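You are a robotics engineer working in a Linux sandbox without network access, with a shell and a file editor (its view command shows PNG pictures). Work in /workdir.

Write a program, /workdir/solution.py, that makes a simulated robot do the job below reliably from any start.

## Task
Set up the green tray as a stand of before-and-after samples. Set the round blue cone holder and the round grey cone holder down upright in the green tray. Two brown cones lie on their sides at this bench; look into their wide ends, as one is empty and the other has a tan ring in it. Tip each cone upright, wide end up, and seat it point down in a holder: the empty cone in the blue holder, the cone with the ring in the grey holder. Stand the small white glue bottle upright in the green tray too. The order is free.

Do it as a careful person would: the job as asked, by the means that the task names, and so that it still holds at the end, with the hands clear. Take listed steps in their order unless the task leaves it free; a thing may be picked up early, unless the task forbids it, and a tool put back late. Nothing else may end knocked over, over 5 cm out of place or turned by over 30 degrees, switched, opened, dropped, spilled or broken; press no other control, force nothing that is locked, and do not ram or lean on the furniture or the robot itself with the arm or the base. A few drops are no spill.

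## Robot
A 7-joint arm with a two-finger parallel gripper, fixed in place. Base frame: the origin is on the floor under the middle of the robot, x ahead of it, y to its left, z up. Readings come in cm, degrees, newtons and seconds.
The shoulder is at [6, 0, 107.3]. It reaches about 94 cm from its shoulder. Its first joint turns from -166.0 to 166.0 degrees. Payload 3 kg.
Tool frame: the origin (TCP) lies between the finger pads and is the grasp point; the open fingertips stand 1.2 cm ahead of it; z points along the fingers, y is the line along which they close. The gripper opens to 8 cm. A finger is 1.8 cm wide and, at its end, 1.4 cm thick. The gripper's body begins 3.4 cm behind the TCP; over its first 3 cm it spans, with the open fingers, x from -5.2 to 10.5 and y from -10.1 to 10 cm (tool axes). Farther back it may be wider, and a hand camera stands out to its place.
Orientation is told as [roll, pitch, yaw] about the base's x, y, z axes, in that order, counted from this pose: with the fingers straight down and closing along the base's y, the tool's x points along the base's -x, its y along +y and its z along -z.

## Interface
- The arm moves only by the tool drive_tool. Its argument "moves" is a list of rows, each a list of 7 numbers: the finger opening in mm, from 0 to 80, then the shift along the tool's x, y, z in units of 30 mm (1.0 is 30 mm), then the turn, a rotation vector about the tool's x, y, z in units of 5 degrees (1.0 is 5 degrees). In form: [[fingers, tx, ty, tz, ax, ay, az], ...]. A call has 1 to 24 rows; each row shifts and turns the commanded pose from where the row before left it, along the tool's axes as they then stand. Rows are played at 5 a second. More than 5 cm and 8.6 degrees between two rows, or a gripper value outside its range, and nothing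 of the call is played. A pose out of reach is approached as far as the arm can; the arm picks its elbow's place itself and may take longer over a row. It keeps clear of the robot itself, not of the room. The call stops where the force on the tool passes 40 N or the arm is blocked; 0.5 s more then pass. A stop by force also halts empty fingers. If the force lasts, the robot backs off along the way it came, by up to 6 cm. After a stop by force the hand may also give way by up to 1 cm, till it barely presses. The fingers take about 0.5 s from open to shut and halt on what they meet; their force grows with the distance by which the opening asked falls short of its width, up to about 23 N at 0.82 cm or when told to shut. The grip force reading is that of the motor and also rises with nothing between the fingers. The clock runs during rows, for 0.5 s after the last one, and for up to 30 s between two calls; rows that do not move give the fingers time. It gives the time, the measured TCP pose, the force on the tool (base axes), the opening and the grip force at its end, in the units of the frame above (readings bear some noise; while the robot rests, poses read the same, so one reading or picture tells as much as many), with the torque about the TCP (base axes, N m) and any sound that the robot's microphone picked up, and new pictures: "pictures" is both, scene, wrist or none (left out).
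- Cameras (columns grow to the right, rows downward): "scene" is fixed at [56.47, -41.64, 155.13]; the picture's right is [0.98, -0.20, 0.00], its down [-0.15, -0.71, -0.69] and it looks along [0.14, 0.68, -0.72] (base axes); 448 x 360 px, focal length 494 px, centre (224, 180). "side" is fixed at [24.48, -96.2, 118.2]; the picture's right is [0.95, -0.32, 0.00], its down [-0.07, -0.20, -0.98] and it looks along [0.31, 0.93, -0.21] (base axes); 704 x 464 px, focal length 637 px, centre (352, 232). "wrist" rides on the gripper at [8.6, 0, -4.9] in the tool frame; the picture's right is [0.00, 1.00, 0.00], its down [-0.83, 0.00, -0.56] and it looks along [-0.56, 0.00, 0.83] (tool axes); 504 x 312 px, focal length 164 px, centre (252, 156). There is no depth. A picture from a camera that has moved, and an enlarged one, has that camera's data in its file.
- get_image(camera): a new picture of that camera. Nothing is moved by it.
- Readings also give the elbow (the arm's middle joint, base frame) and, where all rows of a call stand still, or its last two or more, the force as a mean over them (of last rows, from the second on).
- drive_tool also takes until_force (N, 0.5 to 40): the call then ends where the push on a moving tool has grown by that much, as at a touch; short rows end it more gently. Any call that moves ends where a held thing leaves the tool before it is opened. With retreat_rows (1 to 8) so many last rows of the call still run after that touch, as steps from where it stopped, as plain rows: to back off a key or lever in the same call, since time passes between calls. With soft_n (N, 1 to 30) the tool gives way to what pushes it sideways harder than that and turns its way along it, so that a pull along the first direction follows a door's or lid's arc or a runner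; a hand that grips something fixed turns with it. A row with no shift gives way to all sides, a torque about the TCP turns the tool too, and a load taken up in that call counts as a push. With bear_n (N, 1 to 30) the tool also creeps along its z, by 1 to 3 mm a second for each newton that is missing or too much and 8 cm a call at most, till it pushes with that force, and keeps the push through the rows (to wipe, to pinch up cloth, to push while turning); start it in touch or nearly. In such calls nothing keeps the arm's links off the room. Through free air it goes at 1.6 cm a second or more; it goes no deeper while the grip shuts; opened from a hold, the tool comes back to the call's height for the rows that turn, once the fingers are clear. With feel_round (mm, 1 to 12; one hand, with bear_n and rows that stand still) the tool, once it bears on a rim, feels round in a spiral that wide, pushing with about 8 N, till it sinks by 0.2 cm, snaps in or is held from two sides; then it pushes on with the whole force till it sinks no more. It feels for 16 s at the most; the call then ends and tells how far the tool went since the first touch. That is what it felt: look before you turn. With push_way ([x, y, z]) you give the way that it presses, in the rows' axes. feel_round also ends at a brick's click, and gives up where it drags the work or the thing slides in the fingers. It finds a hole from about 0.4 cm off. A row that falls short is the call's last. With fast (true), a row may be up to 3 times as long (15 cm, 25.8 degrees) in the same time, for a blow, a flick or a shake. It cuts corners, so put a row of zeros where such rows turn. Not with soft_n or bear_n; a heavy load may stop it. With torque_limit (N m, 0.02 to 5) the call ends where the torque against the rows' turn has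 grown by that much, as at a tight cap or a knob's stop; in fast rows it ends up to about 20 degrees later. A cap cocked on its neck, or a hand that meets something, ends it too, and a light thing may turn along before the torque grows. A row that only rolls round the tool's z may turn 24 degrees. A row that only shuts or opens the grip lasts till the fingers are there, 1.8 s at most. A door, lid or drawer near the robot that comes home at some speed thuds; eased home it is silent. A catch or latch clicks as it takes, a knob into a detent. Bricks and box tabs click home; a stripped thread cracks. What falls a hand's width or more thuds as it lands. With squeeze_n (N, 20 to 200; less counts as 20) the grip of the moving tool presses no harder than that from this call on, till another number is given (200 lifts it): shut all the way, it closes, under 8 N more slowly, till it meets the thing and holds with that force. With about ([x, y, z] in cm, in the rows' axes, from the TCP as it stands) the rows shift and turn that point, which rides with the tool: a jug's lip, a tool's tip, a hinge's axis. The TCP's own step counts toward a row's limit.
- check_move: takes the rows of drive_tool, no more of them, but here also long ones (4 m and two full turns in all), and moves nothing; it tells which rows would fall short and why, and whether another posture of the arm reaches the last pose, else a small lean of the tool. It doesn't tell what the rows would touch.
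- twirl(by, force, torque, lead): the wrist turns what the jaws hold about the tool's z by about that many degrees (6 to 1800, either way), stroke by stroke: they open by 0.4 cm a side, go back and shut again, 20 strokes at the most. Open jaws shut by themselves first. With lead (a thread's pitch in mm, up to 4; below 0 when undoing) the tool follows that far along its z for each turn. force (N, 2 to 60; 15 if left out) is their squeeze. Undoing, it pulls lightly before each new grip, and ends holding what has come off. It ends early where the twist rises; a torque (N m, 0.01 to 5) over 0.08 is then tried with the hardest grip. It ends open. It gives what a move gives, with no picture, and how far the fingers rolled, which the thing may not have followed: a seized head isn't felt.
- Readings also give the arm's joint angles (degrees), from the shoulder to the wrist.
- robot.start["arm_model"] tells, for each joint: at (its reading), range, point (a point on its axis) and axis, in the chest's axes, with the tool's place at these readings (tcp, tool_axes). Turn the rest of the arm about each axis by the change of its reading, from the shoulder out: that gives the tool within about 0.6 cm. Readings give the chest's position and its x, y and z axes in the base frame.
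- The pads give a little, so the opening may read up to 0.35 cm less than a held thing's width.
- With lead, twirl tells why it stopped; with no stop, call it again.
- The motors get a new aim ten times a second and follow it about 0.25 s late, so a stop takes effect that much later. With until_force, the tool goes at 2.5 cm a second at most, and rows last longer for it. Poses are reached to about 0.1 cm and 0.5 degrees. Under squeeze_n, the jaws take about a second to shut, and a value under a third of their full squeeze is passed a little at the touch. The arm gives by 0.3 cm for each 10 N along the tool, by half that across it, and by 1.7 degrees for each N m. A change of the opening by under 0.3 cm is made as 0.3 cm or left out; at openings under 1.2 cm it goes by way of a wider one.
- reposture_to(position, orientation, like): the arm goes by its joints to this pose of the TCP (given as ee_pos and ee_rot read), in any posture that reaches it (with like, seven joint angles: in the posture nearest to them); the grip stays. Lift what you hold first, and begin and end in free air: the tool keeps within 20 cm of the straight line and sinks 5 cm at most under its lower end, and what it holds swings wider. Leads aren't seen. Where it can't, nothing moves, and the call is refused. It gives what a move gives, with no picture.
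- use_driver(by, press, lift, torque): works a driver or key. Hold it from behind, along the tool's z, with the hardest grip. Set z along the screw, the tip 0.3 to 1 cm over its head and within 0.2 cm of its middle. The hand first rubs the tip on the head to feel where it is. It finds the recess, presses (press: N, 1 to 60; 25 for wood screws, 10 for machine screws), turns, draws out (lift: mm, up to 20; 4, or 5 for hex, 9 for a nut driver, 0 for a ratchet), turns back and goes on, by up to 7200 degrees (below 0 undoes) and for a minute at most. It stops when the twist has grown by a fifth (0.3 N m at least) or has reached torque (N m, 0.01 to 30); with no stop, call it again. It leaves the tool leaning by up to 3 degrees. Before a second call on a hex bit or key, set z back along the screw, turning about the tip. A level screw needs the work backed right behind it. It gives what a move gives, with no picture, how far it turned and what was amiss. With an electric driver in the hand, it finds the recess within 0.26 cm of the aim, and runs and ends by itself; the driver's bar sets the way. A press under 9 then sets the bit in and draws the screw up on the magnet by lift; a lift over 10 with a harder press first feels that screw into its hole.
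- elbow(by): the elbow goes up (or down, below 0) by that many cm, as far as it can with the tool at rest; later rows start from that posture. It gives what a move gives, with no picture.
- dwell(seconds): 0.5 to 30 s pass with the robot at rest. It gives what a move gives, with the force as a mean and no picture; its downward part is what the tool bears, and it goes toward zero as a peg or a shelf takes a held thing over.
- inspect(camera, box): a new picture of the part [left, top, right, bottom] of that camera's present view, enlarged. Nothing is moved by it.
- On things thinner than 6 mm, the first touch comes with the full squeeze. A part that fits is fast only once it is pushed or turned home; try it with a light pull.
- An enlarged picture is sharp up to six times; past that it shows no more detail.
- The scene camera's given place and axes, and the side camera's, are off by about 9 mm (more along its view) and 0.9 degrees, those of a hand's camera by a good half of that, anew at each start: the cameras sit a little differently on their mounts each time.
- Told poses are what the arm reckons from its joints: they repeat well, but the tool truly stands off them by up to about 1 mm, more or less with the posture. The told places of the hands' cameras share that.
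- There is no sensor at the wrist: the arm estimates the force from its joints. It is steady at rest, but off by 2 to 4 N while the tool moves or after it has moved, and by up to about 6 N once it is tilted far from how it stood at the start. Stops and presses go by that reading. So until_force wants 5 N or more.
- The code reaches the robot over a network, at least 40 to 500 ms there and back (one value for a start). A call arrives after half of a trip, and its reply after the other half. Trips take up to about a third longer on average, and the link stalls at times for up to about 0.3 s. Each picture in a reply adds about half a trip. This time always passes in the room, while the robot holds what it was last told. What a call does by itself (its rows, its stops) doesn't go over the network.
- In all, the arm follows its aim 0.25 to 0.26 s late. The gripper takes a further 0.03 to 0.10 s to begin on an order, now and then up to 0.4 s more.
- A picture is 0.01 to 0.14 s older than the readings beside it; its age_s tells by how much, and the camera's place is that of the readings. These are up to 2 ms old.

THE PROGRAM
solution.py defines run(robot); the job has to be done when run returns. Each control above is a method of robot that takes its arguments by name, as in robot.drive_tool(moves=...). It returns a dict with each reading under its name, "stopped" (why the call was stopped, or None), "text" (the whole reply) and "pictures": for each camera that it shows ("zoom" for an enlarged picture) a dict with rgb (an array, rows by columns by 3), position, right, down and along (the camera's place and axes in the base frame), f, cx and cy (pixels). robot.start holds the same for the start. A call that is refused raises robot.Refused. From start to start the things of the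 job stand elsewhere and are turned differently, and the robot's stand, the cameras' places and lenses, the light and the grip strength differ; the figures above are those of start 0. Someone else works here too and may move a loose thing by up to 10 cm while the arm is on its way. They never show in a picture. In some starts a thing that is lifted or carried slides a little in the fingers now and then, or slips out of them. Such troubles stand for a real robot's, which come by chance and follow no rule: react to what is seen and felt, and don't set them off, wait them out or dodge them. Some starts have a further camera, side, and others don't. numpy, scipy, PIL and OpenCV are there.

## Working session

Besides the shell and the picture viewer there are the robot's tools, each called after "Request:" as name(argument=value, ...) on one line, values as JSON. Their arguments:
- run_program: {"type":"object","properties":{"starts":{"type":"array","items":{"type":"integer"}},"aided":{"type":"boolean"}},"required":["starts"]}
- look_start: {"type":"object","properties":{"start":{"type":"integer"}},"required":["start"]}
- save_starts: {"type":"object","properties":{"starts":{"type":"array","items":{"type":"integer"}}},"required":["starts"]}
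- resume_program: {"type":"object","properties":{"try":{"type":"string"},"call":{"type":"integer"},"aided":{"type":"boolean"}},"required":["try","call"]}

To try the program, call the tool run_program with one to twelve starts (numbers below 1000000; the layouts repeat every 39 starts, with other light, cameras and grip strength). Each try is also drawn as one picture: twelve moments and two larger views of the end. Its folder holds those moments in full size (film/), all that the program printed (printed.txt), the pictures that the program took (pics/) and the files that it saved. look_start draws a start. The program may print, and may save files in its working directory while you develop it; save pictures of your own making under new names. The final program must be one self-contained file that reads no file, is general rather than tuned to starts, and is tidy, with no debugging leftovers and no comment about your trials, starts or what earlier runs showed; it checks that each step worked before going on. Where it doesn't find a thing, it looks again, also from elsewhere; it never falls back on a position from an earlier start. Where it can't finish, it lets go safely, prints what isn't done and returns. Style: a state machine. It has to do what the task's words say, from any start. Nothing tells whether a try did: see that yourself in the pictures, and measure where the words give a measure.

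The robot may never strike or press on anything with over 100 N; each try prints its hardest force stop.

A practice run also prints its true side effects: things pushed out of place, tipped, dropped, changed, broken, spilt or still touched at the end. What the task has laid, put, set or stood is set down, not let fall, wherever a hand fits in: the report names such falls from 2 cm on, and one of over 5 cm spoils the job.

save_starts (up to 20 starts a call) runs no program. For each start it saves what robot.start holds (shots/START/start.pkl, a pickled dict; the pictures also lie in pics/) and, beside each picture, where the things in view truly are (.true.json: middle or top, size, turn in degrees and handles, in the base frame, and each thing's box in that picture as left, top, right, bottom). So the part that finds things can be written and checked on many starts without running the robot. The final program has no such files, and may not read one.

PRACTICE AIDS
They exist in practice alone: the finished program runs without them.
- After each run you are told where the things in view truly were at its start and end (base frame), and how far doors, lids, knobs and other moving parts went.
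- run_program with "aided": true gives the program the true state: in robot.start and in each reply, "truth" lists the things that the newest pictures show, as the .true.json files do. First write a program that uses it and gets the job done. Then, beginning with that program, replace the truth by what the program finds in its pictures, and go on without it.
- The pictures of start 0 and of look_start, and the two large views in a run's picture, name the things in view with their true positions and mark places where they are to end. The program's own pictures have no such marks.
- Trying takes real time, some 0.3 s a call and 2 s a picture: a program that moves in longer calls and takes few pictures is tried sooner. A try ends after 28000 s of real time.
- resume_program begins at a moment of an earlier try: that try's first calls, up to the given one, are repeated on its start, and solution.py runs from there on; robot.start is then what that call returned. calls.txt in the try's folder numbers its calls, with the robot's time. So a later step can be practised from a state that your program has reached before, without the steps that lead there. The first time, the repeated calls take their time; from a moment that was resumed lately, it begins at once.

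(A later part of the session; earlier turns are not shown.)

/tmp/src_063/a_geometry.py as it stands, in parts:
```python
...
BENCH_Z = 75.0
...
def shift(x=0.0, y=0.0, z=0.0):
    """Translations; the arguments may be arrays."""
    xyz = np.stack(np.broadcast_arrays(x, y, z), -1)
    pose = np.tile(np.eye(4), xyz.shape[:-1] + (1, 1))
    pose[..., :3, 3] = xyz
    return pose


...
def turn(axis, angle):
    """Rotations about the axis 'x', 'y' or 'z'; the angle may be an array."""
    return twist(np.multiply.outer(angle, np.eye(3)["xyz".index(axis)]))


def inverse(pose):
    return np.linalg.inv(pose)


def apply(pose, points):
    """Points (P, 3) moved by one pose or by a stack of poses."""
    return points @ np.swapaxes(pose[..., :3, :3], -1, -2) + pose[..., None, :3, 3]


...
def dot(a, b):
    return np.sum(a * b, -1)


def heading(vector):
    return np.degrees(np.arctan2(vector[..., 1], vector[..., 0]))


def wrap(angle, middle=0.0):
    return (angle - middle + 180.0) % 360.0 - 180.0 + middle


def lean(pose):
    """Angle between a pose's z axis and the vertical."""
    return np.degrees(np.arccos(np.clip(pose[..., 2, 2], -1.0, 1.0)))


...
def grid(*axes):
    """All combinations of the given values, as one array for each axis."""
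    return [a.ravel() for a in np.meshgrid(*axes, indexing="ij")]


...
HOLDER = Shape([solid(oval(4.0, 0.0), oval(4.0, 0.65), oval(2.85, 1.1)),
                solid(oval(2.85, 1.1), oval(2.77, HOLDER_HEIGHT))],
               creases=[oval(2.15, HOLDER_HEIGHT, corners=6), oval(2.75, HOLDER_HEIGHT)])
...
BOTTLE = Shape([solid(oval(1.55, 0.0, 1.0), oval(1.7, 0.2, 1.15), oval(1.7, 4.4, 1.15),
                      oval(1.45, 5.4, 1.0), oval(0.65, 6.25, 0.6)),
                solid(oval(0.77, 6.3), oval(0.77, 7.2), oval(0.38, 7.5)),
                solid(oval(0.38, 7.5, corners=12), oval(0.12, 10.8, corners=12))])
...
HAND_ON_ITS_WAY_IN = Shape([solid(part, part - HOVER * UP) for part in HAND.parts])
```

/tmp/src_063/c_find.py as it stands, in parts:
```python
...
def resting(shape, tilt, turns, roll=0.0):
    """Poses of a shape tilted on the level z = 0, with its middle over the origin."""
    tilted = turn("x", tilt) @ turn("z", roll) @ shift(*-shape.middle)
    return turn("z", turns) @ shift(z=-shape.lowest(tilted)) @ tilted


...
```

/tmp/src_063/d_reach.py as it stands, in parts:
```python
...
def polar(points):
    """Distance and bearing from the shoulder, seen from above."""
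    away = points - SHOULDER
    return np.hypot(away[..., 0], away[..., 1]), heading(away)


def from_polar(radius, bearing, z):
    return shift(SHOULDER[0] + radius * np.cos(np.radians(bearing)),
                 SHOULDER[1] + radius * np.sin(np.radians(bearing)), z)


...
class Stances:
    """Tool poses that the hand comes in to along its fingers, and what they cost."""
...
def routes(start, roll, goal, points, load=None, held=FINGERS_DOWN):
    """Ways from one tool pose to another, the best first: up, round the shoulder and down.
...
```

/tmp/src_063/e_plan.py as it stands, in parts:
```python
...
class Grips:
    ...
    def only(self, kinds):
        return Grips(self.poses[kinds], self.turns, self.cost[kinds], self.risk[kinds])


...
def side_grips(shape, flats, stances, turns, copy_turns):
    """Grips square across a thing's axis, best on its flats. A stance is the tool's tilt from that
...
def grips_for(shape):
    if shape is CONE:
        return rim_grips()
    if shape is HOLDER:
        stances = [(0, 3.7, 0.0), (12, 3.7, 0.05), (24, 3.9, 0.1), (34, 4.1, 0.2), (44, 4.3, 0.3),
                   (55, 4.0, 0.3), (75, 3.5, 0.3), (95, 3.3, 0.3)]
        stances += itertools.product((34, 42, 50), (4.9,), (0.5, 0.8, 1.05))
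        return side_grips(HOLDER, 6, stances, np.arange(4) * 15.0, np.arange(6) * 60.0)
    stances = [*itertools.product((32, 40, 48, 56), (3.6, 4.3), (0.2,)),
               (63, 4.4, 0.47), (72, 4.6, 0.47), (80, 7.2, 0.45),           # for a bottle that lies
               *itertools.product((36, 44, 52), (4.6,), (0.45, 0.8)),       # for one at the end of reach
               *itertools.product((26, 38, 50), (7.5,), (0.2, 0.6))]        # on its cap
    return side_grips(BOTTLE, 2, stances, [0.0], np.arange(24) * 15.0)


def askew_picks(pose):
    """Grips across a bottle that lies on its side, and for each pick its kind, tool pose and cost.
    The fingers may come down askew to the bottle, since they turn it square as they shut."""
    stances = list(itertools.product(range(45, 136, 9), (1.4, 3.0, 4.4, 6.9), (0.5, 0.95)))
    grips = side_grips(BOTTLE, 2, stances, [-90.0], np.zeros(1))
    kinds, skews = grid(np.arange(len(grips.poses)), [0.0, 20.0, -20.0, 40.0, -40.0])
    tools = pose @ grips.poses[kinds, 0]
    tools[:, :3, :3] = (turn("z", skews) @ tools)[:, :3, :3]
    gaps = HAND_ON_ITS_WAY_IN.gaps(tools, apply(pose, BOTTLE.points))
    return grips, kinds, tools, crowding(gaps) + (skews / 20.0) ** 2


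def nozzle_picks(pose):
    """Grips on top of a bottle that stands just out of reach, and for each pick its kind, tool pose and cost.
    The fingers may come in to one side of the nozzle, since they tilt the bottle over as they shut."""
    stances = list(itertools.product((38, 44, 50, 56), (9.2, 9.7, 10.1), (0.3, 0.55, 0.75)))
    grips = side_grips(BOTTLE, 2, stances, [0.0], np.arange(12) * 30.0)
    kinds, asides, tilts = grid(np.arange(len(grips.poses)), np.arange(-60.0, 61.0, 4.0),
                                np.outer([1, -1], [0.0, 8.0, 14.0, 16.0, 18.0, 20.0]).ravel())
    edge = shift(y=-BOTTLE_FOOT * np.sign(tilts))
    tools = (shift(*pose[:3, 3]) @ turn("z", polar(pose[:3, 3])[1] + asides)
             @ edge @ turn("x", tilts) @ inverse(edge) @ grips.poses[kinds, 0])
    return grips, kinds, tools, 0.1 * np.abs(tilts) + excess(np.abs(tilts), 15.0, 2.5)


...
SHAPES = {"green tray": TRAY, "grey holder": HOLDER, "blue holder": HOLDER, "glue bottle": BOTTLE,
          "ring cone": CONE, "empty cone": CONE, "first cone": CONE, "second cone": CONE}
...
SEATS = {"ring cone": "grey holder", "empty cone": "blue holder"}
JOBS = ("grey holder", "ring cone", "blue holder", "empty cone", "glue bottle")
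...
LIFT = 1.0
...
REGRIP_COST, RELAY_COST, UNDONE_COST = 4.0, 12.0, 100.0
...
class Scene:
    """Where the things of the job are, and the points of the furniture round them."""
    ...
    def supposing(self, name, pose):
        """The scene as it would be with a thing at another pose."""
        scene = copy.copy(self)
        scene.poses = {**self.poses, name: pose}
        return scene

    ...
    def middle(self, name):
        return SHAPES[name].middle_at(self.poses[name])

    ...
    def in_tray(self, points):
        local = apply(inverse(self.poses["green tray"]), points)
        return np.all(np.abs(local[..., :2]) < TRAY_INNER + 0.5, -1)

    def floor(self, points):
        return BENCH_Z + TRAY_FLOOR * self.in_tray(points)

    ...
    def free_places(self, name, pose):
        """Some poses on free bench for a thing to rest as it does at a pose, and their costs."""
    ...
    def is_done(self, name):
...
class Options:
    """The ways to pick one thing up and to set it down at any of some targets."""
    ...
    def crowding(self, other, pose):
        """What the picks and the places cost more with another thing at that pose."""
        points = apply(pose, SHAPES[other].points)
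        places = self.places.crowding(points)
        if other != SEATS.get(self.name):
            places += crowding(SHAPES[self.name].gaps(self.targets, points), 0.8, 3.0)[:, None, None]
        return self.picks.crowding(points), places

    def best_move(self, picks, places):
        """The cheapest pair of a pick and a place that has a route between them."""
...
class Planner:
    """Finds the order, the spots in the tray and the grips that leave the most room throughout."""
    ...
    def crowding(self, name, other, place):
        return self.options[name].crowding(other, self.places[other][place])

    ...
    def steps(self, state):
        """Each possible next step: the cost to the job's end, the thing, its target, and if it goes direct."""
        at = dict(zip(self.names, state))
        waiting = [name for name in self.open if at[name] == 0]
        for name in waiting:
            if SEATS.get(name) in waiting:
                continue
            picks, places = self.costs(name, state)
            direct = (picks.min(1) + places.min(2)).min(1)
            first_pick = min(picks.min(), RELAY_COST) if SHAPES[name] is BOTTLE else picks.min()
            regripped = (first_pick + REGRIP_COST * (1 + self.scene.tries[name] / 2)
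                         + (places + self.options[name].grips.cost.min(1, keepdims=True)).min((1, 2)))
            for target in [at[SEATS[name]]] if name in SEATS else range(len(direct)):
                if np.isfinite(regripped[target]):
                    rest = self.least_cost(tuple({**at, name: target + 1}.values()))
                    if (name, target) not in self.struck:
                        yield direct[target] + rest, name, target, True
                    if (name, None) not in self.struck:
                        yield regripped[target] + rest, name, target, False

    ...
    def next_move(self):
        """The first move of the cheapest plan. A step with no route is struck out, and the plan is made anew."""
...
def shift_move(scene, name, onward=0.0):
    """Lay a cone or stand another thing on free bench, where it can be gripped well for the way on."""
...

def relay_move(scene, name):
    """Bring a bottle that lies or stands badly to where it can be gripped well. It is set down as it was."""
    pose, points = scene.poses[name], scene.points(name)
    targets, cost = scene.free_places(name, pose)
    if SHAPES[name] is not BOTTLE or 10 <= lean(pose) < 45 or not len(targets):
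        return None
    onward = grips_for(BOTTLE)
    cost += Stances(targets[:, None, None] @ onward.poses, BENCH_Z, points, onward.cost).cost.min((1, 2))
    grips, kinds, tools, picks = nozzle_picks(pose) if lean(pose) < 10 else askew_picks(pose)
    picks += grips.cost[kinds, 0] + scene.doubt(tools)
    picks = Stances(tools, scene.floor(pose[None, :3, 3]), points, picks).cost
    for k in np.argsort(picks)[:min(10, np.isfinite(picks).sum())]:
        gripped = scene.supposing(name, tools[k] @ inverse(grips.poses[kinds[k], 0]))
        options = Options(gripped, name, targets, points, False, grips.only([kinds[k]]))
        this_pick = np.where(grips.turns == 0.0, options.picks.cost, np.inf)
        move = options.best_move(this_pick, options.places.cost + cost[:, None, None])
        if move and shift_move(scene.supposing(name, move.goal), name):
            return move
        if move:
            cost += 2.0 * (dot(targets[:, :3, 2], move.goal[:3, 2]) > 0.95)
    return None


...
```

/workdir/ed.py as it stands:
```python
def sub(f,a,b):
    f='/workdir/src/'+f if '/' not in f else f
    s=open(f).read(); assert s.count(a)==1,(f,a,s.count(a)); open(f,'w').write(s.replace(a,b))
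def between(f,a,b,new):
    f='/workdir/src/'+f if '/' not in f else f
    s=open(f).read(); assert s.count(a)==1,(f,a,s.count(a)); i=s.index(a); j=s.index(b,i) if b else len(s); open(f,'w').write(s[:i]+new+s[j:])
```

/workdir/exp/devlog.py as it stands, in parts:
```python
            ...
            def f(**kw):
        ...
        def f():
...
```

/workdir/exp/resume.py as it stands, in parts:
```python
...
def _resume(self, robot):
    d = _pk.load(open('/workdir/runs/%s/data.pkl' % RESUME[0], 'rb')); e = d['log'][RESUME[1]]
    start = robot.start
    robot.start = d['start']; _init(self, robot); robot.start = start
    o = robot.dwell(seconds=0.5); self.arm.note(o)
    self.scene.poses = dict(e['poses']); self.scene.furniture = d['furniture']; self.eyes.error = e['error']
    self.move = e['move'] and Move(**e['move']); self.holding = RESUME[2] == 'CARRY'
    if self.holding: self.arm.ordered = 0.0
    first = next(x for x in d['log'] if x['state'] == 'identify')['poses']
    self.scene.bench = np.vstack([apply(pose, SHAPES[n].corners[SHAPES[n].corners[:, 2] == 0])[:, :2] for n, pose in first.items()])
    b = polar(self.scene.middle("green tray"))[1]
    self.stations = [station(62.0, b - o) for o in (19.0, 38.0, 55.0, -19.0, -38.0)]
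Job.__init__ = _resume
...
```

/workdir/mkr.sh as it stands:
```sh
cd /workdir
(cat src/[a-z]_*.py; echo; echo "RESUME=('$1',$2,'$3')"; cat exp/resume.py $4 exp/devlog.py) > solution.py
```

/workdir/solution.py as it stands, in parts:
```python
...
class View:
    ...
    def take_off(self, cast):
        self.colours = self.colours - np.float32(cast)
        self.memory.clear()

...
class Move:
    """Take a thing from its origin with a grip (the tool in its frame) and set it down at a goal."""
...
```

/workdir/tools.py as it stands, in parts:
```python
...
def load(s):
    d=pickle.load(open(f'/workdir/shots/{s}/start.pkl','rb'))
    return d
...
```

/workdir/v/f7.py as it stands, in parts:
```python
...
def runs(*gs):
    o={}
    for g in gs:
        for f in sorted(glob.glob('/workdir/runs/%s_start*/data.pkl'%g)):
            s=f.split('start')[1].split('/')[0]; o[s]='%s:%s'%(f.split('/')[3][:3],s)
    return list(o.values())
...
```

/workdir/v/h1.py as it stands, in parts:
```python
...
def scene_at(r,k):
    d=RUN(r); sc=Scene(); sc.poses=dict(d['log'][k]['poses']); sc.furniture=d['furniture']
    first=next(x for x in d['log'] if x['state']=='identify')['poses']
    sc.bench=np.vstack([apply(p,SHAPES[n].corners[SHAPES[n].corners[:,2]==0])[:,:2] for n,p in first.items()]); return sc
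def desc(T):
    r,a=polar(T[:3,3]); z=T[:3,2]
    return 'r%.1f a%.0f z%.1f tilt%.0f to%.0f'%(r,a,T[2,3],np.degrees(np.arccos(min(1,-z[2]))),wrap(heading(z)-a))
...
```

View /workdir/v/a.png

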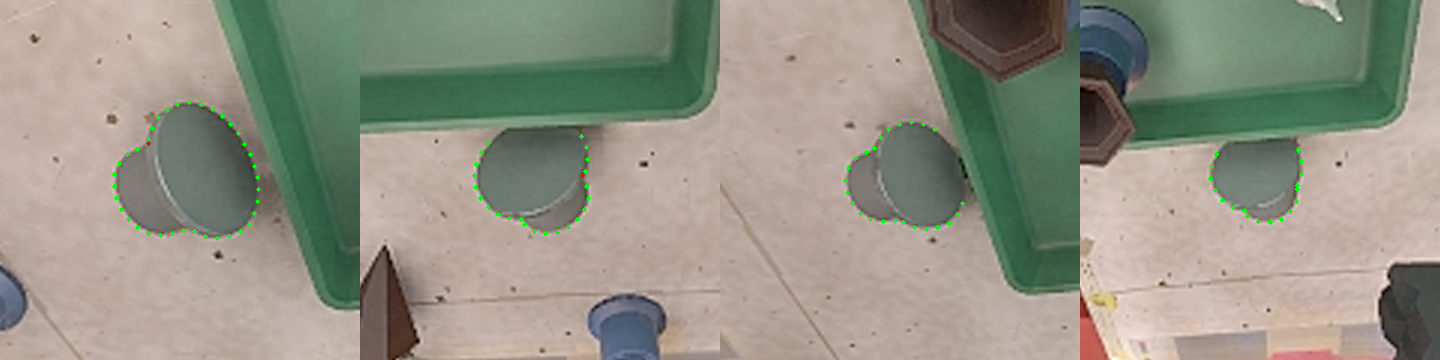

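```bash
cd /workdir && cat > /tmp/e3.py <<'EOF'
from ed import *
sub('e_plan.py','''        stances = [(0, 3.7, 0.0), (12, 3.7, 0.05), (24, 3.9, 0.1), (34, 4.1, 0.2), (44, 4.3, 0.3),
                   (55, 4.0, 0.3), (75, 3.5, 0.3), (95, 3.3, 0.3)]
        stances += itertools.product((34, 42, 50), (4.9,), (0.5, 0.8, 1.05))
''','''        stances = [(0, 3.7, 0.0), (12, 3.7, 0.05), (24, 3.9, 0.1), (34, 4.1, 0.2), (44, 4.3, 0.3),
                   (55, 4.0, 0.3), (62, 4.0, 0.3), (68, 4.2, 0.45),             # for a holder that lies
                   *itertools.product((34, 42, 50), (4.9,), (0.5, 0.8, 1.05))]  # for one at the end of reach
''')
between('e_plan.py','def askew_picks','def nozzle_picks','''def askew_picks(shape, pose):
    """Grips across a thing that lies on its side, and for each pick its kind, tool pose and cost.
    The fingers may come down askew to the thing, since they turn it square as they shut."""
    tilts, heights = (range(45, 136, 9), (1.4, 3.0, 4.4, 6.9)) if shape is BOTTLE else (range(63, 118, 9), (3.6,))
    grips = side_grips(shape, 2, list(itertools.product(tilts, heights, (0.5, 0.95))), [-90.0], np.zeros(1))
    kinds, skews = grid(np.arange(len(grips.poses)), [0.0, 20.0, -20.0, 40.0, -40.0])
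    tools = pose @ grips.poses[kinds, 0]
    tools[:, :3, :3] = (turn("z", skews) @ tools)[:, :3, :3]
    gaps = HAND_ON_ITS_WAY_IN.gaps(tools, apply(pose, shape.points))
    return grips, kinds, tools, crowding(gaps) + (skews / 20.0) ** 2


''')
sub('e_plan.py','''first_pick = min(picks.min(), RELAY_COST) if SHAPES[name] is BOTTLE else picks.min()''','''first_pick = min(picks.min(), RELAY_COST) if can_relay(name, self.places[name][0]) else picks.min()''')
between('e_plan.py','def relay_move','    picks += grips.cost','''def can_relay(name, pose):
    """Whether there are grips for a relay: on a thing other than a cone that lies, or on a bottle's nozzle."""
    return name not in SEATS and lean(pose) > 45 or SHAPES[name] is BOTTLE and lean(pose) < 10


def relay_move(scene, name):
    """Bring a thing that lies or stands badly to where it can be gripped well. It is set down as it was."""
    shape, pose, points = SHAPES[name], scene.poses[name], scene.points(name)
    targets, cost = scene.free_places(name, pose)
    if not can_relay(name, pose) or not len(targets):
        return None
    onward = grips_for(shape)
    cost += Stances(targets[:, None, None] @ onward.poses, BENCH_Z, points, onward.cost).cost.min((1, 2))
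    grips, kinds, tools, picks = nozzle_picks(pose) if lean(pose) < 10 else askew_picks(shape, pose)
''')
EOF
PYTHONPATH=. python /tmp/e3.py; bash mk.sh; cd v; export OMP_NUM_THREADS=1 OPENBLAS_NUM_THREADS=1; cat > h2.py <<'EOF'
from h1 import *
def chain(sc,verbose=False):
    seq=[]; worst=0
    for i in range(12):
        t=time.process_time(); m=Planner(sc).next_move(); worst=max(worst,time.process_time()-t)
        if m is None: break
        if verbose: print(m.name,m.final,'t%.0f'%(180-lean(m.grip)),desc(m.origin@m.grip),'|',desc(m.goal@m.grip),'lean %.0f'%lean(m.goal))
        sc.tries[m.name]+=1; sc.fallen.discard(m.name); seq.append(m.name[:2]+('' if m.final else "'"))
        if m.pull is not None: sc.poses[SEATS[m.name]]=m.pull@sc.poses[SEATS[m.name]]
        else: sc.poses[m.name]=m.goal
    return all(sc.is_done(n) for n in JOBS),' '.join(seq),worst
if __name__=='__main__':
    sc=scene_at('063:1083',14); sc.tries['grey holder']=1; sc.fallen.add('grey holder'); print(chain(sc,True))
EOF
python h2.py
```

```text
grey holder False t90 r72.9 a22 z78.6 tilt15 to126 | r71.3 a20 z78.6 tilt15 to98 lean 105
grey holder False t68 r71.4 a19 z78.4 tilt37 to99 | r76.3 a21 z79.2 tilt68 to69 lean 0
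grey holder True t0 r76.5 a21 z78.7 tilt0 to34 | r71.8 a38 z79.1 tilt0 to15 lean 0
ring cone True t40 r60.3 a41 z79.8 tilt39 to146 | r70.5 a38 z85.9 tilt40 to0 lean 0
glue bottle True t32 r74.3 a-3 z79.3 tilt32 to-76 | r55.7 a36 z79.7 tilt32 to165 lean 0
blue holder True t34 r87.8 a11 z79.1 tilt34 to17 | r64.4 a32 z79.5 tilt34 to90 lean 0
empty cone True t32 r66.4 a2 z79.4 tilt45 to96 | r63.2 a32 z85.9 tilt32 to0 lean 0
(True, "gr' gr' gr ri gl bl em", 5.96464528)
```

```bash
cd /workdir/v; export OMP_NUM_THREADS=1 OPENBLAS_NUM_THREADS=1; cat > h3.py <<'EOF'
from h2 import *
import glob
rng=np.random.default_rng(int(sys.argv[1])); runs=[f.split('/')[3].replace('_start',':') for f in sorted(glob.glob('/workdir/runs/05[23]*/data.pkl'))]
for it in range(int(sys.argv[2])):
    r=runs[rng.integers(len(runs))]; d=RUN(r)
    ks=[k for k,e in enumerate(d['log']) if e['state']=='carry' and 'holder' in e['move']['name'] and e['move']['final']]
    k=ks[rng.integers(len(ks))]; m=d['log'][k]['move']; sc=scene_at(r,k); n=m['name']
    for _ in range(200):
        u=rng.random(); c=(1-u)*m['origin'][:3,3]+u*m['goal'][:3,3]+np.r_[rng.normal(0,3,2),0]; c[2]=sc.floor(c[None])[0]
        p=shift(*c)@resting(HOLDER,105.0,rng.uniform(0,360))
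        if HOLDER.gaps(p[None],sc.points(n))[0]>0.2: break
    sc.poses[n]=p; sc.tries[n]=1; sc.fallen.add(n); gap=HOLDER.gaps(p[None],sc.points(n))[0]; rad,b=polar(c); tray=sc.in_tray(c[None])[0]
    ok,seq,w=chain(sc); print(r,n[:4],'tray' if tray else 'bench','r%.0f dir%.0f gap%.1f'%(rad,wrap(heading(p[:3,2])-b),gap),ok,seq,'%.1fs'%w,flush=True)
EOF
(timeout 560 python h3.py 1 20 > /tmp/h3a.txt 2>&1 &); timeout 560 python h3.py 2 20 > /tmp/h3b.txt 2>&1; sleep 5; cat /tmp/h3a.txt /tmp/h3b.txt
```

```text
052:395 grey tray r74 dir-13 gap2.9 False bl' bl gl em 6.5s
053:404 grey tray r73 dir-162 gap0.2 True gr' gr' gr ri gl bl' bl em 5.1s
053:404 blue bench r71 dir-86 gap1.0 True bl' bl em 1.6s
053:396 grey tray r74 dir-178 gap2.6 True bl gr' gr' gr ri em gl 14.7s
053:401 blue tray r62 dir-111 gap2.2 True bl' bl' bl em 3.3s
052:391 blue bench r68 dir120 gap1.1 True bl' bl' bl em 6.7s
052:392 blue tray r59 dir-4 gap1.3 False  5.0s
052:392 grey tray r69 dir-74 gap0.8 True gr' gr' gr ri gl bl em 4.9s
052:392 blue tray r63 dir-98 gap1.1 True bl' bl' bl em 3.1s
053:397 blue bench r78 dir152 gap3.0 True gl' gl bl' bl' bl em 6.3s
053:404 blue tray r67 dir-89 gap0.6 True bl' bl' bl em 3.3s
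053:400 blue tray r67 dir-0 gap1.3 False  2.9s
052:392 blue bench r72 dir81 gap0.3 False  2.1s
052:394 blue tray r57 dir-38 gap3.0 False gl 2.9s
053:400 blue bench r78 dir138 gap3.0 True bl' bl' bl em 5.6s
052:395 grey bench r66 dir148 gap0.3 False gl bl' bl em 3.5s
053:396 blue bench r79 dir139 gap3.0 False  10.1s
052:390 grey tray r68 dir29 gap1.1 True gr' gr' gr ri gl' gl bl em 6.0s
052:395 blue bench r81 dir-77 gap1.3 False ri gl 1.8s
053:404 grey bench r72 dir59 gap2.8 True gr' gr' gr ri gl bl' bl em 7.5s
053:403 blue bench r83 dir85 gap3.0 False  2.0s
052:391 blue bench r72 dir-8 gap0.6 False  2.8s
052:389 blue tray r59 dir-107 gap2.0 True bl' bl' bl em 6.7s
052:391 grey tray r73 dir-54 gap0.6 True bl em gr' gr' gr ri' gl' gl ri 4.7s
053:405 blue bench r67 dir-72 gap3.0 True bl' bl em 1.9s
053:406 grey tray r76 dir-27 gap1.3 False gl bl' bl em gr' gr' gr 4.9s
052:392 grey bench r68 dir-150 gap2.3 True gr' gr' gr ri gl bl em 6.8s
053:404 blue bench r68 dir67 gap2.7 False  9.2s
053:399 blue bench r68 dir141 gap2.0 True bl' bl' bl em 4.6s
053:407 blue bench r79 dir142 gap3.0 True bl' bl' bl em 3.0s
052:386 grey bench r61 dir10 gap3.0 True gr' gr' gr ri gl' gl bl' bl em 5.6s
052:389 grey bench r72 dir126 gap3.0 True gr' gr' gr ri gl bl' bl em 7.9s
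053:400 grey bench r66 dir167 gap2.5 True gr' gr' gr ri gl bl em 5.5s
053:406 blue bench r84 dir-5 gap3.0 False  1.7s
053:396 blue bench r76 dir164 gap2.3 True bl' bl' bl em 4.5s
053:399 blue bench r82 dir137 gap3.0 True bl' bl em 1.5s
052:395 grey tray r77 dir98 gap0.8 False bl' bl em gl 4.1s
Traceback (most recent call last):
  File "/workdir/v/h3.py", line 7, in <module>
    k=ks[rng.integers(len(ks))]; m=d['log'][k]['move']; sc=scene_at(r,k); n=m['name']
         ~~~~~~~~~~~~^^^^^^^^^
  File "numpy/random/_generator.pyx", line 677, in numpy.random._generator.Generator.integers
  File "numpy/random/_bounded_integers.pyx", line 1334, in numpy.random._bounded_integers._rand_int64
ValueError: high <= 0
```

```bash
cd /workdir/v; export OMP_NUM_THREADS=1 OPENBLAS_NUM_THREADS=1; cat > h4.py <<'EOF'
from h2 import *
import glob,pickle,os
def cases():
    if os.path.exists('/tmp/hcases.pkl'): return pickle.load(open('/tmp/hcases.pkl','rb'))
    rng=np.random.default_rng(5); out=[]
    for r in [f.split('/')[3].replace('_start',':') for f in sorted(glob.glob('/workdir/runs/05[23]*/data.pkl'))]:
        d=RUN(r); ks=[k for k,e in enumerate(d['log']) if e['state']=='carry' and 'holder' in e['move']['name'] and e['move']['final']]
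        for k in ([ks[0],ks[-1]] if ks else []):
            m=d['log'][k]['move']; sc=scene_at(r,k); n=m['name']
            for _ in range(200):
                u=rng.random(); c=(1-u)*m['origin'][:3,3]+u*m['goal'][:3,3]+np.r_[rng.normal(0,3,2),0]; c[2]=sc.floor(c[None])[0]
                p=shift(*c)@resting(HOLDER,105.0,rng.uniform(0,360))
                if HOLDER.gaps(p[None],sc.points(n))[0]>0.2: break
            sc.poses[n]=p; out.append((r,n,sc.poses,sc.furniture,sc.bench))
    pickle.dump(out,open('/tmp/hcases.pkl','wb')); return out
def make(c):
    sc=Scene(); r,n,P,sc.furniture,sc.bench=c; sc.poses=dict(P); sc.tries[n]=1; sc.fallen.add(n); return sc,n
if __name__=='__main__':
  for i,c in list(enumerate(cases()))[int(sys.argv[1])::2]:
    sc,name=make(c); pose=sc.poses[name]; points=sc.points(name); rad,b=polar(sc.middle(name))
    targets,cost=sc.free_places(name,pose); on=grips_for(HOLDER)
    co=Stances(targets[:,None,None]@on.poses,BENCH_Z,points,on.cost).cost.min((1,2)) if len(targets) else np.array([])
    grips,kinds,tools,picks=askew_picks(HOLDER,pose); picks=Stances(tools,sc.floor(pose[None,:3,3]),points,picks+grips.cost[kinds,0]).cost
    t=time.process_time(); m=shift_move(sc,name) or relay_move(sc,name)
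    print(i,'tray' if sc.in_tray(pose[None,:3,3])[0] else 'bench','r%.0f dir%.0f gap%.1f'%(rad,wrap(heading(pose[:3,2])-b),HOLDER.gaps(pose[None],points)[0]),'targets',len(targets),'onward',np.isfinite(co).sum(),'picks',np.isfinite(picks).sum(),'OK' if m else 'NONE','%.1f'%(time.process_time()-t),flush=True)
EOF
python -c "from h4 import *; cases()"; (python h4.py 0 > /tmp/h3a.txt 2>&1 &); python h4.py 1 > /tmp/h3b.txt 2>&1; sleep 8; cat /tmp/h3a.txt /tmp/h3b.txt | grep -c OK;  cat /tmp/h3a.txt /tmp/h3b.txt | grep -v OK
```

```text
28
6 tray r71 dir73 gap2.9 targets 168 onward 82 picks 0 NONE 1.6
8 tray r71 dir-90 gap3.0 targets 143 onward 68 picks 13 NONE 13.1
12 tray r65 dir74 gap2.0 targets 168 onward 82 picks 1 NONE 2.9
14 bench r66 dir180 gap2.2 targets 168 onward 72 picks 1 NONE 2.4
16 tray r74 dir20 gap0.9 targets 144 onward 55 picks 0 NONE 1.6
22 tray r72 dir9 gap1.7 targets 168 onward 75 picks 0 NONE 1.5
24 tray r76 dir-148 gap1.3 targets 168 onward 41 picks 14 NONE 11.9
28 tray r64 dir123 gap2.2 targets 168 onward 68 picks 5 NONE 8.0
30 bench r75 dir-95 gap0.6 targets 144 onward 49 picks 0 NONE 1.6
34 tray r77 dir-30 gap0.6 targets 168 onward 95 picks 0 NONE 1.8
38 bench r77 dir170 gap1.3 targets 168 onward 90 picks 0 NONE 1.7
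11 tray r61 dir118 gap2.1 targets 168 onward 82 picks 0 NONE 1.7
13 bench r74 dir39 gap3.0 targets 168 onward 87 picks 2 NONE 3.9
27 tray r63 dir10 gap1.3 targets 168 onward 92 picks 0 NONE 1.6
31 bench r68 dir84 gap1.5 targets 168 onward 88 picks 2 NONE 3.4
35 bench r84 dir25 gap3.0 targets 168 onward 86 picks 0 NONE 1.6
45 bench r73 dir54 gap0.5 targets 168 onward 81 picks 4 NONE 7.4
```

```bash
cd /workdir/v; export OMP_NUM_THREADS=1 OPENBLAS_NUM_THREADS=1; cat > h5.py <<'EOF'
from h4 import *
for i in map(int,sys.argv[1:]):
    scene,name=make(cases()[i]); shape,pose,points=HOLDER,scene.poses[name],scene.points(name); print('case',i,cases()[i][0],{n:scene.middle(n).round(0) for n in scene.poses})
    targets,cost=scene.free_places(name,pose); onward=grips_for(shape)
    cost+=Stances(targets[:,None,None]@onward.poses,BENCH_Z,points,onward.cost).cost.min((1,2))
    grips,kinds,tools,picks=askew_picks(shape,pose); picks+=grips.cost[kinds,0]
    picks=Stances(tools,scene.floor(pose[None,:3,3]),points,picks).cost
    for k in np.argsort(picks)[:min(5,np.isfinite(picks).sum())]:
        gripped=scene.supposing(name,tools[k]@inverse(grips.poses[kinds[k],0])); options=Options(gripped,name,targets,points,False,grips.only([kinds[k]]))
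        this_pick=np.where(grips.turns==0.0,options.picks.cost,np.inf); move=options.best_move(this_pick,options.places.cost+cost[:,None,None])
        print(' ',desc(tools[k]),'%.1f'%picks[k],this_pick.ravel(),'places',np.isfinite(options.places.cost+cost[:,None,None]).sum(),move and desc(move.goal@move.grip),move and wrap(heading(move.goal[:3,2])-polar(move.goal[:3,3])[1]).round(),move and bool(shift_move(scene.supposing(name,move.goal),name)))
        if move: cost+=2.0*(dot(targets[:,:3,2],move.goal[:3,2])>0.95)
EOF
python h5.py 8 24 28 13 45 31
```

```text
case 8 052:388 {'green tray': array([13., 66., 78.]), 'blue holder': array([38., 75., 78.]), 'grey holder': array([13., 71., 79.]), 'glue bottle': array([61., 71., 80.]), 'empty cone': array([45., 55., 77.]), 'ring cone': array([ 8., 59., 77.])}
  r71.1 a84 z79.0 tilt15 to91 6.4 [4.09] places 64 r67.5 a65 z78.6 tilt15 to80 -103.0 False
  r71.1 a84 z79.0 tilt24 to91 7.4 [4.82] places 58 r63.1 a63 z78.6 tilt24 to142 -40.0 False
  r71.1 a84 z79.4 tilt15 to91 7.7 [5.79] places 66 r68.1 a65 z79.0 tilt15 to110 -73.0 False
  r71.1 a84 z79.4 tilt24 to91 8.3 [6.61] places 64 r67.5 a65 z79.0 tilt24 to80 -103.0 False
  r71.1 a84 z79.4 tilt33 to91 9.0 [7.19] places 58 r63.2 a63 z79.0 tilt33 to142 -40.0 False
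case 24 053:396 {'green tray': array([18., 69., 78.]), 'blue holder': array([56., 71., 78.]), 'grey holder': array([24., 74., 79.]), 'glue bottle': array([64., 51., 80.]), 'empty cone': array([45., 55., 77.]), 'ring cone': array([25., 63., 77.])}
  r75.4 a76 z79.0 tilt15 to32 7.2 [3.95] places 23 r79.4 a63 z78.6 tilt15 to76 -107.0 False
  r75.3 a76 z79.4 tilt15 to32 7.5 [5.6] places 34 r76.0 a63 z79.0 tilt15 to105 -78.0 False
  r75.3 a76 z79.4 tilt24 to32 9.0 [7.29] places 22 r79.4 a62 z79.0 tilt24 to76 -107.0 False
  r75.4 a76 z79.0 tilt24 to32 9.1 [6.57] places 21 r80.0 a61 z78.6 tilt24 to17 -164.0 False
  r75.3 a76 z79.4 tilt6 to32 9.7 [5.73] places 33 r75.5 a60 z79.0 tilt6 to-72 111.0 False
case 28 053:399 {'green tray': array([54., 33., 78.]), 'blue holder': array([95., 13., 78.]), 'grey holder': array([62., 31., 79.]), 'glue bottle': array([77., -1., 80.]), 'empty cone': array([71.,  7., 77.]), 'ring cone': array([52., 42., 77.])}
  r63.4 a30 z79.0 tilt15 to-58 6.3 [3.96] places 66 r76.0 a15 z78.6 tilt15 to-73 109.0 False
  r63.3 a30 z79.4 tilt15 to-58 7.5 [5.63] places 66 r75.4 a15 z79.0 tilt15 to-43 139.0 False
  r63.3 a30 z79.4 tilt15 to-38 10.1 [5.3] places 66 r75.2 a11 z79.0 tilt15 to-99 84.0 False
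  r63.3 a30 z79.4 tilt15 to-78 10.4 [5.55] places 66 r71.7 a17 z79.0 tilt15 to105 -78.0 False
  r63.3 a30 z79.4 tilt6 to-58 12.6 [8.64] places 68 r74.0 a16 z79.0 tilt6 to76 -107.0 False
case 13 052:390 {'green tray': array([53., 32., 78.]), 'blue holder': array([77., 21., 78.]), 'grey holder': array([55., 42., 78.]), 'glue bottle': array([47., 27., 81.]), 'empty cone': array([71.,  7., 77.]), 'ring cone': array([56., 42., 81.])}
  r75.3 a17 z79.0 tilt15 to-122 10.4 [5.57] places 87 r76.2 a14 z79.0 tilt15 to-80 103.0 False
  r75.3 a17 z79.0 tilt6 to-142 17.1 [13.1] places 87 r73.9 a15 z79.0 tilt6 to69 -113.0 False
case 45 053:407 {'green tray': array([13., 66., 78.]), 'blue holder': array([46., 61., 78.]), 'grey holder': array([13., 74., 78.]), 'glue bottle': array([13., 66., 81.]), 'empty cone': array([45., 55., 77.]), 'ring cone': array([13., 74., 81.])}
  r73.4 a58 z78.6 tilt15 to-127 5.3 [2.97] places 76 r73.4 a61 z78.6 tilt15 to-70 112.0 False
  r73.5 a58 z79.0 tilt15 to-127 7.1 [5.22] places 78 r72.5 a63 z79.0 tilt15 to-103 80.0 False
  r73.5 a58 z79.0 tilt15 to-107 10.0 [5.2] places 78 r75.4 a62 z79.0 tilt15 to-41 140.0 False
  r73.5 a58 z79.0 tilt6 to-127 21.5 [17.52] places 81 r75.2 a61 z79.0 tilt6 to20 -161.0 False
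case 31 053:400 {'green tray': array([12., 72., 78.]), 'glue bottle': array([12., 73., 81.]), 'empty cone': array([45., 60., 77.]), 'ring cone': array([ 6., 82., 81.]), 'grey holder': array([ 6., 81., 78.]), 'blue holder': array([30., 63., 78.])}
  r67.8 a71 z79.0 tilt15 to-77 10.9 [6.13] places 88 r76.1 a66 z79.0 tilt15 to-62 121.0 False
  r67.8 a71 z79.0 tilt6 to-97 13.4 [9.38] places 88 r76.7 a66 z79.0 tilt6 to-92 91.0 False
```

```bash
cd /workdir/v; export OMP_NUM_THREADS=1 OPENBLAS_NUM_THREADS=1; cat > h6.py <<'EOF'
from h4 import *
for i,r,a,dirn in [(13,74,15,103),(13,74,15,-113),(13,74,15,180),(45,72,62,112),(45,72,62,-161),(8,66,64,-103),(8,66,64,180)]:
    scene,name=make(cases()[i]); pose=from_polar(r,a,75.)@resting(HOLDER,105.0,a+dirn+90); scene.poses[name]=pose; points=scene.points(name)
    up=shift(*pose[:3,3]); targets,cost=scene.free_places(name,up); o=Options(scene,name,targets,points,final=False)
    T=180-lean(o.grips.poses[:,0]); print(i,r,a,dirn,'targets',len(targets),'pick kinds',sorted(set(T[np.isfinite(o.picks.cost).any(1)].round())),'place kinds',sorted(set(T[np.isfinite(o.places.cost).any((0,2))].round())))
    c=o.picks.cost[:,:,None]+o.places.cost[:,:,None]; print('   pairs',np.isfinite(c).sum())
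    for f in np.argsort(c.ravel())[:min(4,np.isfinite(c).sum())]:
        t,k,p,q=np.unravel_index(f,c.shape); g=o.grips.poses[k,p]
        print('    ',desc(o.picks.tools[k,p]),'roll %.0f'%o.picks.roll[k,p],'|',desc(o.places.tools[t,k,q]),'roll %.0f'%o.places.roll[t,k,q],'%.1f'%c[t,k,p,q],len(routes(shift(z=LIFT)@o.picks.tools[k,p],o.picks.roll[k,p],shift(z=1.5)@o.places.tools[t,k,q],points,HOLDER,inverse(g))))
EOF
python h6.py
```

```text
13 74 15 103 targets 14 pick kinds [np.float64(55.0), np.float64(62.0), np.float64(68.0)] place kinds [np.float64(0.0), np.float64(12.0), np.float64(24.0), np.float64(34.0), np.float64(42.0), np.float64(44.0), np.float64(50.0), np.float64(55.0), np.float64(62.0), np.float64(68.0)]
   pairs 0
13 74 15 -113 targets 14 pick kinds [np.float64(50.0), np.float64(55.0), np.float64(62.0), np.float64(68.0)] place kinds [np.float64(0.0), np.float64(12.0), np.float64(24.0), np.float64(34.0), np.float64(42.0), np.float64(44.0), np.float64(50.0), np.float64(55.0), np.float64(62.0), np.float64(68.0)]
   pairs 0
13 74 15 180 targets 14 pick kinds [np.float64(68.0)] place kinds [np.float64(0.0), np.float64(12.0), np.float64(24.0), np.float64(34.0), np.float64(42.0), np.float64(44.0), np.float64(50.0), np.float64(55.0), np.float64(62.0), np.float64(68.0)]
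   pairs 4
     r72.3 a15 z78.4 tilt37 to0 roll -2 | r78.1 a19 z79.2 tilt68 to71 roll 56 10.1 8
     r72.3 a15 z78.4 tilt37 to0 roll -2 | r77.2 a17 z79.2 tilt68 to73 roll 56 12.9 9
     r72.3 a15 z78.4 tilt37 to0 roll -2 | r75.3 a20 z79.2 tilt68 to70 roll 50 13.0 14
     r72.3 a15 z78.4 tilt37 to0 roll -2 | r78.4 a13 z79.2 tilt68 to-43 roll -42 13.9 11
45 72 62 112 targets 14 pick kinds [np.float64(50.0), np.float64(55.0), np.float64(62.0), np.float64(68.0)] place kinds [np.float64(0.0), np.float64(12.0), np.float64(24.0), np.float64(34.0), np.float64(42.0), np.float64(44.0), np.float64(50.0), np.float64(55.0), np.float64(62.0), np.float64(68.0)]
   pairs 0
45 72 62 -161 targets 14 pick kinds [np.float64(55.0), np.float64(62.0), np.float64(68.0)] place kinds [np.float64(0.0), np.float64(12.0), np.float64(24.0), np.float64(34.0), np.float64(42.0), np.float64(44.0), np.float64(50.0), np.float64(55.0), np.float64(62.0), np.float64(68.0)]
   pairs 0
8 66 64 -103 targets 14 pick kinds [np.float64(55.0), np.float64(62.0), np.float64(68.0)] place kinds [np.float64(0.0), np.float64(12.0), np.float64(24.0), np.float64(34.0), np.float64(42.0), np.float64(44.0), np.float64(50.0), np.float64(55.0), np.float64(62.0), np.float64(68.0)]
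   pairs 0
8 66 64 180 targets 14 pick kinds [np.float64(50.0), np.float64(55.0), np.float64(62.0), np.float64(68.0)] place kinds [np.float64(0.0), np.float64(12.0), np.float64(24.0), np.float64(34.0), np.float64(42.0), np.float64(44.0), np.float64(50.0), np.float64(55.0), np.float64(62.0), np.float64(68.0)]
   pairs 0
```

```bash
cd /workdir && cat > /tmp/e4.py <<'EOF'
from ed import *
sub('e_plan.py','''(55, 4.0, 0.3), (62, 4.0, 0.3), (68, 4.2, 0.45),             # for a holder that lies''','''(55, 4.0, 0.3), (69, 4.3, 0.47), (74, 4.6, 0.47),            # for a holder that lies''')
EOF
PYTHONPATH=. python /tmp/e4.py; bash mk.sh; cd v; export OMP_NUM_THREADS=1 OPENBLAS_NUM_THREADS=1; (python h4.py 0 > /tmp/h3a.txt 2>&1 &); python h4.py 1 > /tmp/h3b.txt 2>&1; sleep 8; cat /tmp/h3a.txt /tmp/h3b.txt | grep -c OK;  cat /tmp/h3a.txt /tmp/h3b.txt | grep -v OK; python h2.py; grep -n "left the tool" -B3 -A6 ../runs/063_start1083/calls.txt | cut -c1-150 | head; sed -n 28,48p ../runs/063_start1083/calls.txt | cut -c1-120
```

```text
31
6 tray r71 dir73 gap2.9 targets 168 onward 98 picks 0 NONE 1.7
14 bench r66 dir180 gap2.2 targets 168 onward 83 picks 1 NONE 2.7
16 tray r74 dir20 gap0.9 targets 144 onward 62 picks 0 NONE 1.7
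22 tray r72 dir9 gap1.7 targets 168 onward 90 picks 0 NONE 2.2
24 tray r76 dir-148 gap1.3 targets 168 onward 48 picks 14 NONE 11.3
28 tray r64 dir123 gap2.2 targets 168 onward 79 picks 5 NONE 7.6
30 bench r75 dir-95 gap0.6 targets 144 onward 53 picks 0 NONE 1.5
34 tray r77 dir-30 gap0.6 targets 168 onward 101 picks 0 NONE 1.7
38 bench r77 dir170 gap1.3 targets 168 onward 94 picks 0 NONE 1.7
11 tray r61 dir118 gap2.1 targets 168 onward 95 picks 0 NONE 1.8
27 tray r63 dir10 gap1.3 targets 168 onward 100 picks 0 NONE 1.7
31 bench r68 dir84 gap1.5 targets 168 onward 98 picks 2 NONE 3.3
35 bench r84 dir25 gap3.0 targets 168 onward 93 picks 0 NONE 1.6
grey holder False t90 r72.9 a22 z78.6 tilt15 to126 | r71.3 a20 z78.6 tilt15 to98 lean 105
grey holder False t69 r71.4 a19 z78.4 tilt36 to99 | r76.3 a21 z79.3 tilt69 to69 lean 0
grey holder True t0 r76.5 a21 z78.7 tilt0 to-0 | r71.8 a38 z79.1 tilt0 to15 lean 0
ring cone True t40 r60.3 a41 z79.8 tilt39 to146 | r70.5 a38 z85.9 tilt40 to0 lean 0
glue bottle True t32 r74.3 a-3 z79.3 tilt32 to-76 | r55.7 a36 z79.7 tilt32 to165 lean 0
blue holder True t34 r87.8 a11 z79.1 tilt34 to17 | r64.4 a32 z79.5 tilt34 to90 lean 0
empty cone True t32 r66.4 a2 z79.4 tilt45 to96 | r63.2 a32 z85.9 tilt32 to0 lean 0
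(True, "gr' gr' gr ri gl bl em", 8.918036534)
28 84.8 s get_image
29 86.9 s drive_tool
30 87.0 s get_image
31 88.6 s drive_tool
32 91.4 s drive_tool
33 92.8 s drive_tool
34 94.5 s drive_tool
35 94.7 s get_image
36 95.3 s check_move
37 97.7 s drive_tool
38 99.0 s drive_tool
39 101.0 s drive_tool
40 102.7 s drive_tool
41 102.9 s check_move
42 104.7 s drive_tool
43 104.9 s get_image
44 105.2 s check_move
45 109.0 s drive_tool
46 109.2 s get_image
47 117.3 s check_move
48 121.2 s drive_tool
```

```bash
cd /workdir && python - <<'EOF'
s=open('exp/resume.py').read()
s=s.replace("Move(**e['move'])","Move(**{k:v for k,v in e['move'].items() if k!='tow'})")
s=s.replace("    b = polar(self.scene.middle(\"green tray\"))[1]\n    self.eyes.balance","    for v in vs: v.take_off(self.eyes.cast)\n    b = polar(self.scene.middle(\"green tray\"))[1]\n    self.eyes.balance")
s+="\n    if RESUME[2] == 'PLAN': self.scene.tries['grey holder'] += 1\n" if False else ""
open('exp/resume.py','w').write(s)
EOF
bash mkr.sh 063_start1083 14 PLAN; python -c "import ast;ast.parse(open('solution.py').read())"
```

```text
(no output)
```

Request:
resume_program(try="063_start1083", call=46)

```text
start 1083: the program ran to its end; ended at 369 s after 152 calls; force stops 0; side effects: none; picture: runs/064_start1083/film.png
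truly, at the start (base frame, cm): cone holder middle [92.2, 17.0, 77.6], turned 1.0 degrees; green packing tray top [56.6, 38.5, 75.4], turned -47.0 degrees; cone holder middle [74.0, 23.8, 77.6], turned 136.0 degrees; brown cone middle [70.6, 6.6, 76.8], turned 30.0 degrees; blue cone holder top [92.2, 17.0, 75.5], turned 1.0 degrees; finished cone middle [47.5, 37.4, 77.2], turned 128.0 degrees; grey cone holder top [74.0, 23.8, 75.5], turned 136.0 degrees; glue bottle middle [80.2, -4.2, 80.4], turned 55.0 degrees; drill feed lever middle [23.6, 73.5, 111.5], turned to -0.0 degrees (shut 0.0, open 75.0); black backpack middle [42.7, 62.8, 82.5], turned -45.0 degrees; drill switch middle [11.1, 70.5, 106.4], turned to -12.0 degrees (shut -12.0, open 12.0); drill quill middle [14.8, 74.2, 102.0], slid to -0.0 (shut 0.0, open 4.6); drill chuck middle [14.8, 74.2, 95.0], turned to 0.0 degrees (shut 0.0, open 360.0); green packing tray middle [56.6, 38.5, 77.5], turned -47.0 degrees; backpack strap middle [26.4, 42.3, 67.6]
truly, at the end (base frame, cm): cone holder middle [54.5, 28.8, 78.0], turned 151.0 degrees; green packing tray top [56.2, 38.8, 75.4], turned -46.0 degrees; cone holder middle [62.4, 44.0, 78.0], turned 39.0 degrees; brown cone middle [54.5, 28.8, 80.8], turned 91.0 degrees; blue cone holder top [54.5, 28.8, 75.9], turned 151.0 degrees; finished cone middle [62.4, 44.0, 80.8], turned 99.0 degrees; grey cone holder top [62.4, 44.0, 75.9], turned 39.0 degrees; glue bottle middle [46.8, 37.0, 80.8], turned -35.0 degrees; green packing tray middle [56.2, 38.8, 77.5], turned -46.0 degrees; black backpack middle [42.7, 62.8, 82.5], turned -45.0 degrees; orange box middle [81.8, 67.7, 117.0], turned -39.0 degrees; marker pen middle [71.9, 75.4, 115.4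], turned -49.0 degrees; tied cable coil middle [67.5, 61.9, 75.8], turned -105.0 degrees; blue label box middle [89.1, 61.5, 115.9], turned -39.0 degrees; marker pen middle [96.4, 50.4, 115.4], turned -42.0 degrees; drill feed lever middle [23.6, 73.5, 111.5], turned to -0.0 degrees (shut 0.0, open 75.0)
truly, parts that move: drill feed lever turns from 0 (shut) to 75 (open) degrees: -0 at the start, -0 to -0 on the way, -0 at the end; drill switch turns from -12 (shut) to 12 (open) degrees: -12 at the start, -12 to -12 on the way, -12 at the end; drill quill slides from 0 (shut) to 46 (open) mm: -0 at the start, -0 to -0 on the way, -0 at the end; drill chuck turns from 0 (shut) to 360 (open) degrees: 0 at the start, 0 to 0 on the way, 0 at the end
The stand of samples is set up.
```

```bash
cd /workdir; head -42 runs/064_start1083/dev.txt | cut -c1-150
```

```text
[('RLIMIT_AS', (-1, -1)), ('RLIMIT_CPU', (-1, -1)), ('RLIMIT_DATA', (-1, -1)), ('RLIMIT_RSS', (-1, -1))]
survey   -> PLAN     t=110 cpu=0.0 pic=0 M123/142 [ 0.34  0.59  0.15 -0.04 -0.41 -0.07] 3138
      green tray [56.59 38.56 77.5 ] 
      blue holder [92.3  17.09 77.6 ] 
      glue bottle [80.25 -4.18 80.4 ] 
      empty cone [70.67  6.76 76.75] 
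      ring cone [47.54 37.43 77.15] 
      grey holder [72.62 28.13 78.36] 
plan     -> APPROACH t=110 cpu=6.2 pic=0 M142/176 grey holder final=0 | r72.9 a22 z78.6 tilt15 to126 | r71.3 a20 z78.6 tilt15 to98
approach -> GRASP    t=120 cpu=0.2 pic=1 M144/176  op 7.96 q [ 30  58 -24  56  32  81  39]
grasp    -> CARRY    t=129 cpu=0.2 pic=2 M144/176 op 5.94
carry    -> CARRY    t=132 cpu=0.2 pic=3 M144/176  op 5.94 q [ 36  55 -25  80  42  59  56]
carry    -> PLACE    t=134 cpu=0.2 pic=4 M144/176  op 5.94 q [ 36  55 -25  80  42  59  56]
      touch z=78.57 [1.4, -0.7, -1.3]
place    -> PLAN     t=139 cpu=0.1 pic=5 M144/176  op 7.96 q [ 34  47 -27  79  38  67  57]
plan     -> APPROACH t=139 cpu=3.3 pic=5 M176/176 grey holder final=0 | r72.4 a19 z78.4 tilt36 to100 | r74.4 a22 z79.3 tilt69 to68
approach -> GRASP    t=151 cpu=0.2 pic=6 M176/176  op 7.96 q [  -2   60   14   57   22   79 -120]
grasp    -> CARRY    t=161 cpu=0.1 pic=7 M176/176 op 5.98
carry    -> CARRY    t=175 cpu=0.3 pic=8 M176/176  op 5.90 q [13 60 -6 78 86 72 46]
      slid 0.77 0.0
carry    -> PLACE    t=177 cpu=0.2 pic=9 M176/176  op 5.90 q [13 58 -6 78 86 72 47]
      touch z=79.87 [0.4, -2.2, -1.7]
place    -> PLAN     t=182 cpu=0.2 pic=10 M176/176  op 7.99 q [ 6 54 -8 82 80 79 45]
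plan     -> APPROACH t=182 cpu=2.5 pic=10 M176/176 grey holder final=1 | r74.6 a22 z78.7 tilt0 to-164 | r71.8 a38 z79.1 tilt0 to-180
      travel FAILED r74.6 a22 z89.7 tilt0 to-164 from r71.2 a14 z83.9 tilt69 to76
approach -> PLAN     t=182 cpu=0.0 pic=10 M176/176  op 7.99 q [ 6 54 -8 82 80 79 45]
plan     -> APPROACH t=182 cpu=2.5 pic=10 M176/176 grey holder final=1 | r74.6 a22 z78.7 tilt0 to-174 | r71.8 a38 z79.1 tilt0 to-180
approach -> GRASP    t=198 cpu=0.3 pic=11 M176/176  op 7.99 q [ 22  47   0  74   0  59 -90]
grasp    -> CARRY    t=208 cpu=0.2 pic=12 M176/176 op 5.18
carry    -> CARRY    t=216 cpu=0.4 pic=13 M176/176  op 5.18 q [  23   51   19   83  -20   48 -170]
carry    -> PLACE    t=217 cpu=0.2 pic=14 M176/176  op 5.18 q [  23   51   19   83  -20   49 -170]
      touch z=79.03 [-0.3, 0.1, -2.4]
place    -> PLAN     t=223 cpu=0.1 pic=15 M176/176  op 7.99 q [  21   43   22   84  -18   57 -171]
plan     -> APPROACH t=223 cpu=1.3 pic=15 M176/176 ring cone final=1 | r60.3 a41 z79.8 tilt34 to136 | r70.6 a38 z85.8 tilt48 to0
approach -> GRASP    t=232 cpu=0.2 pic=16 M176/176  op 7.99 q [ 31  48   0  72  19  89 -28]
grasp    -> CARRY    t=242 cpu=0.1 pic=17 M176/176 op 6.98
carry    -> CARRY    t=247 cpu=0.2 pic=18 M176/176  op 6.98 q [  52   34  -10   97  133   -1 -125]
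carry    -> PLACE    t=248 cpu=0.2 pic=19 M176/176  op 6.98 q [  53   34  -10   98  133   -1 -125]
      touch z=85.90 [-0.3, -1.7, 0.8]
place    -> PLAN     t=256 cpu=0.1 pic=20 M176/176  op 7.99 q [  68   23  -26  116  146    6 -136]
plan     -> APPROACH t=256 cpu=1.5 pic=20 M176/176 glue bottle final=1 | r74.3 a-3 z79.3 tilt32 to-76 | r55.2 a42 z79.7 tilt32 to135
      UNTWIST [ 40.   9.  -3. 107.   1.  64.  -0.]
```

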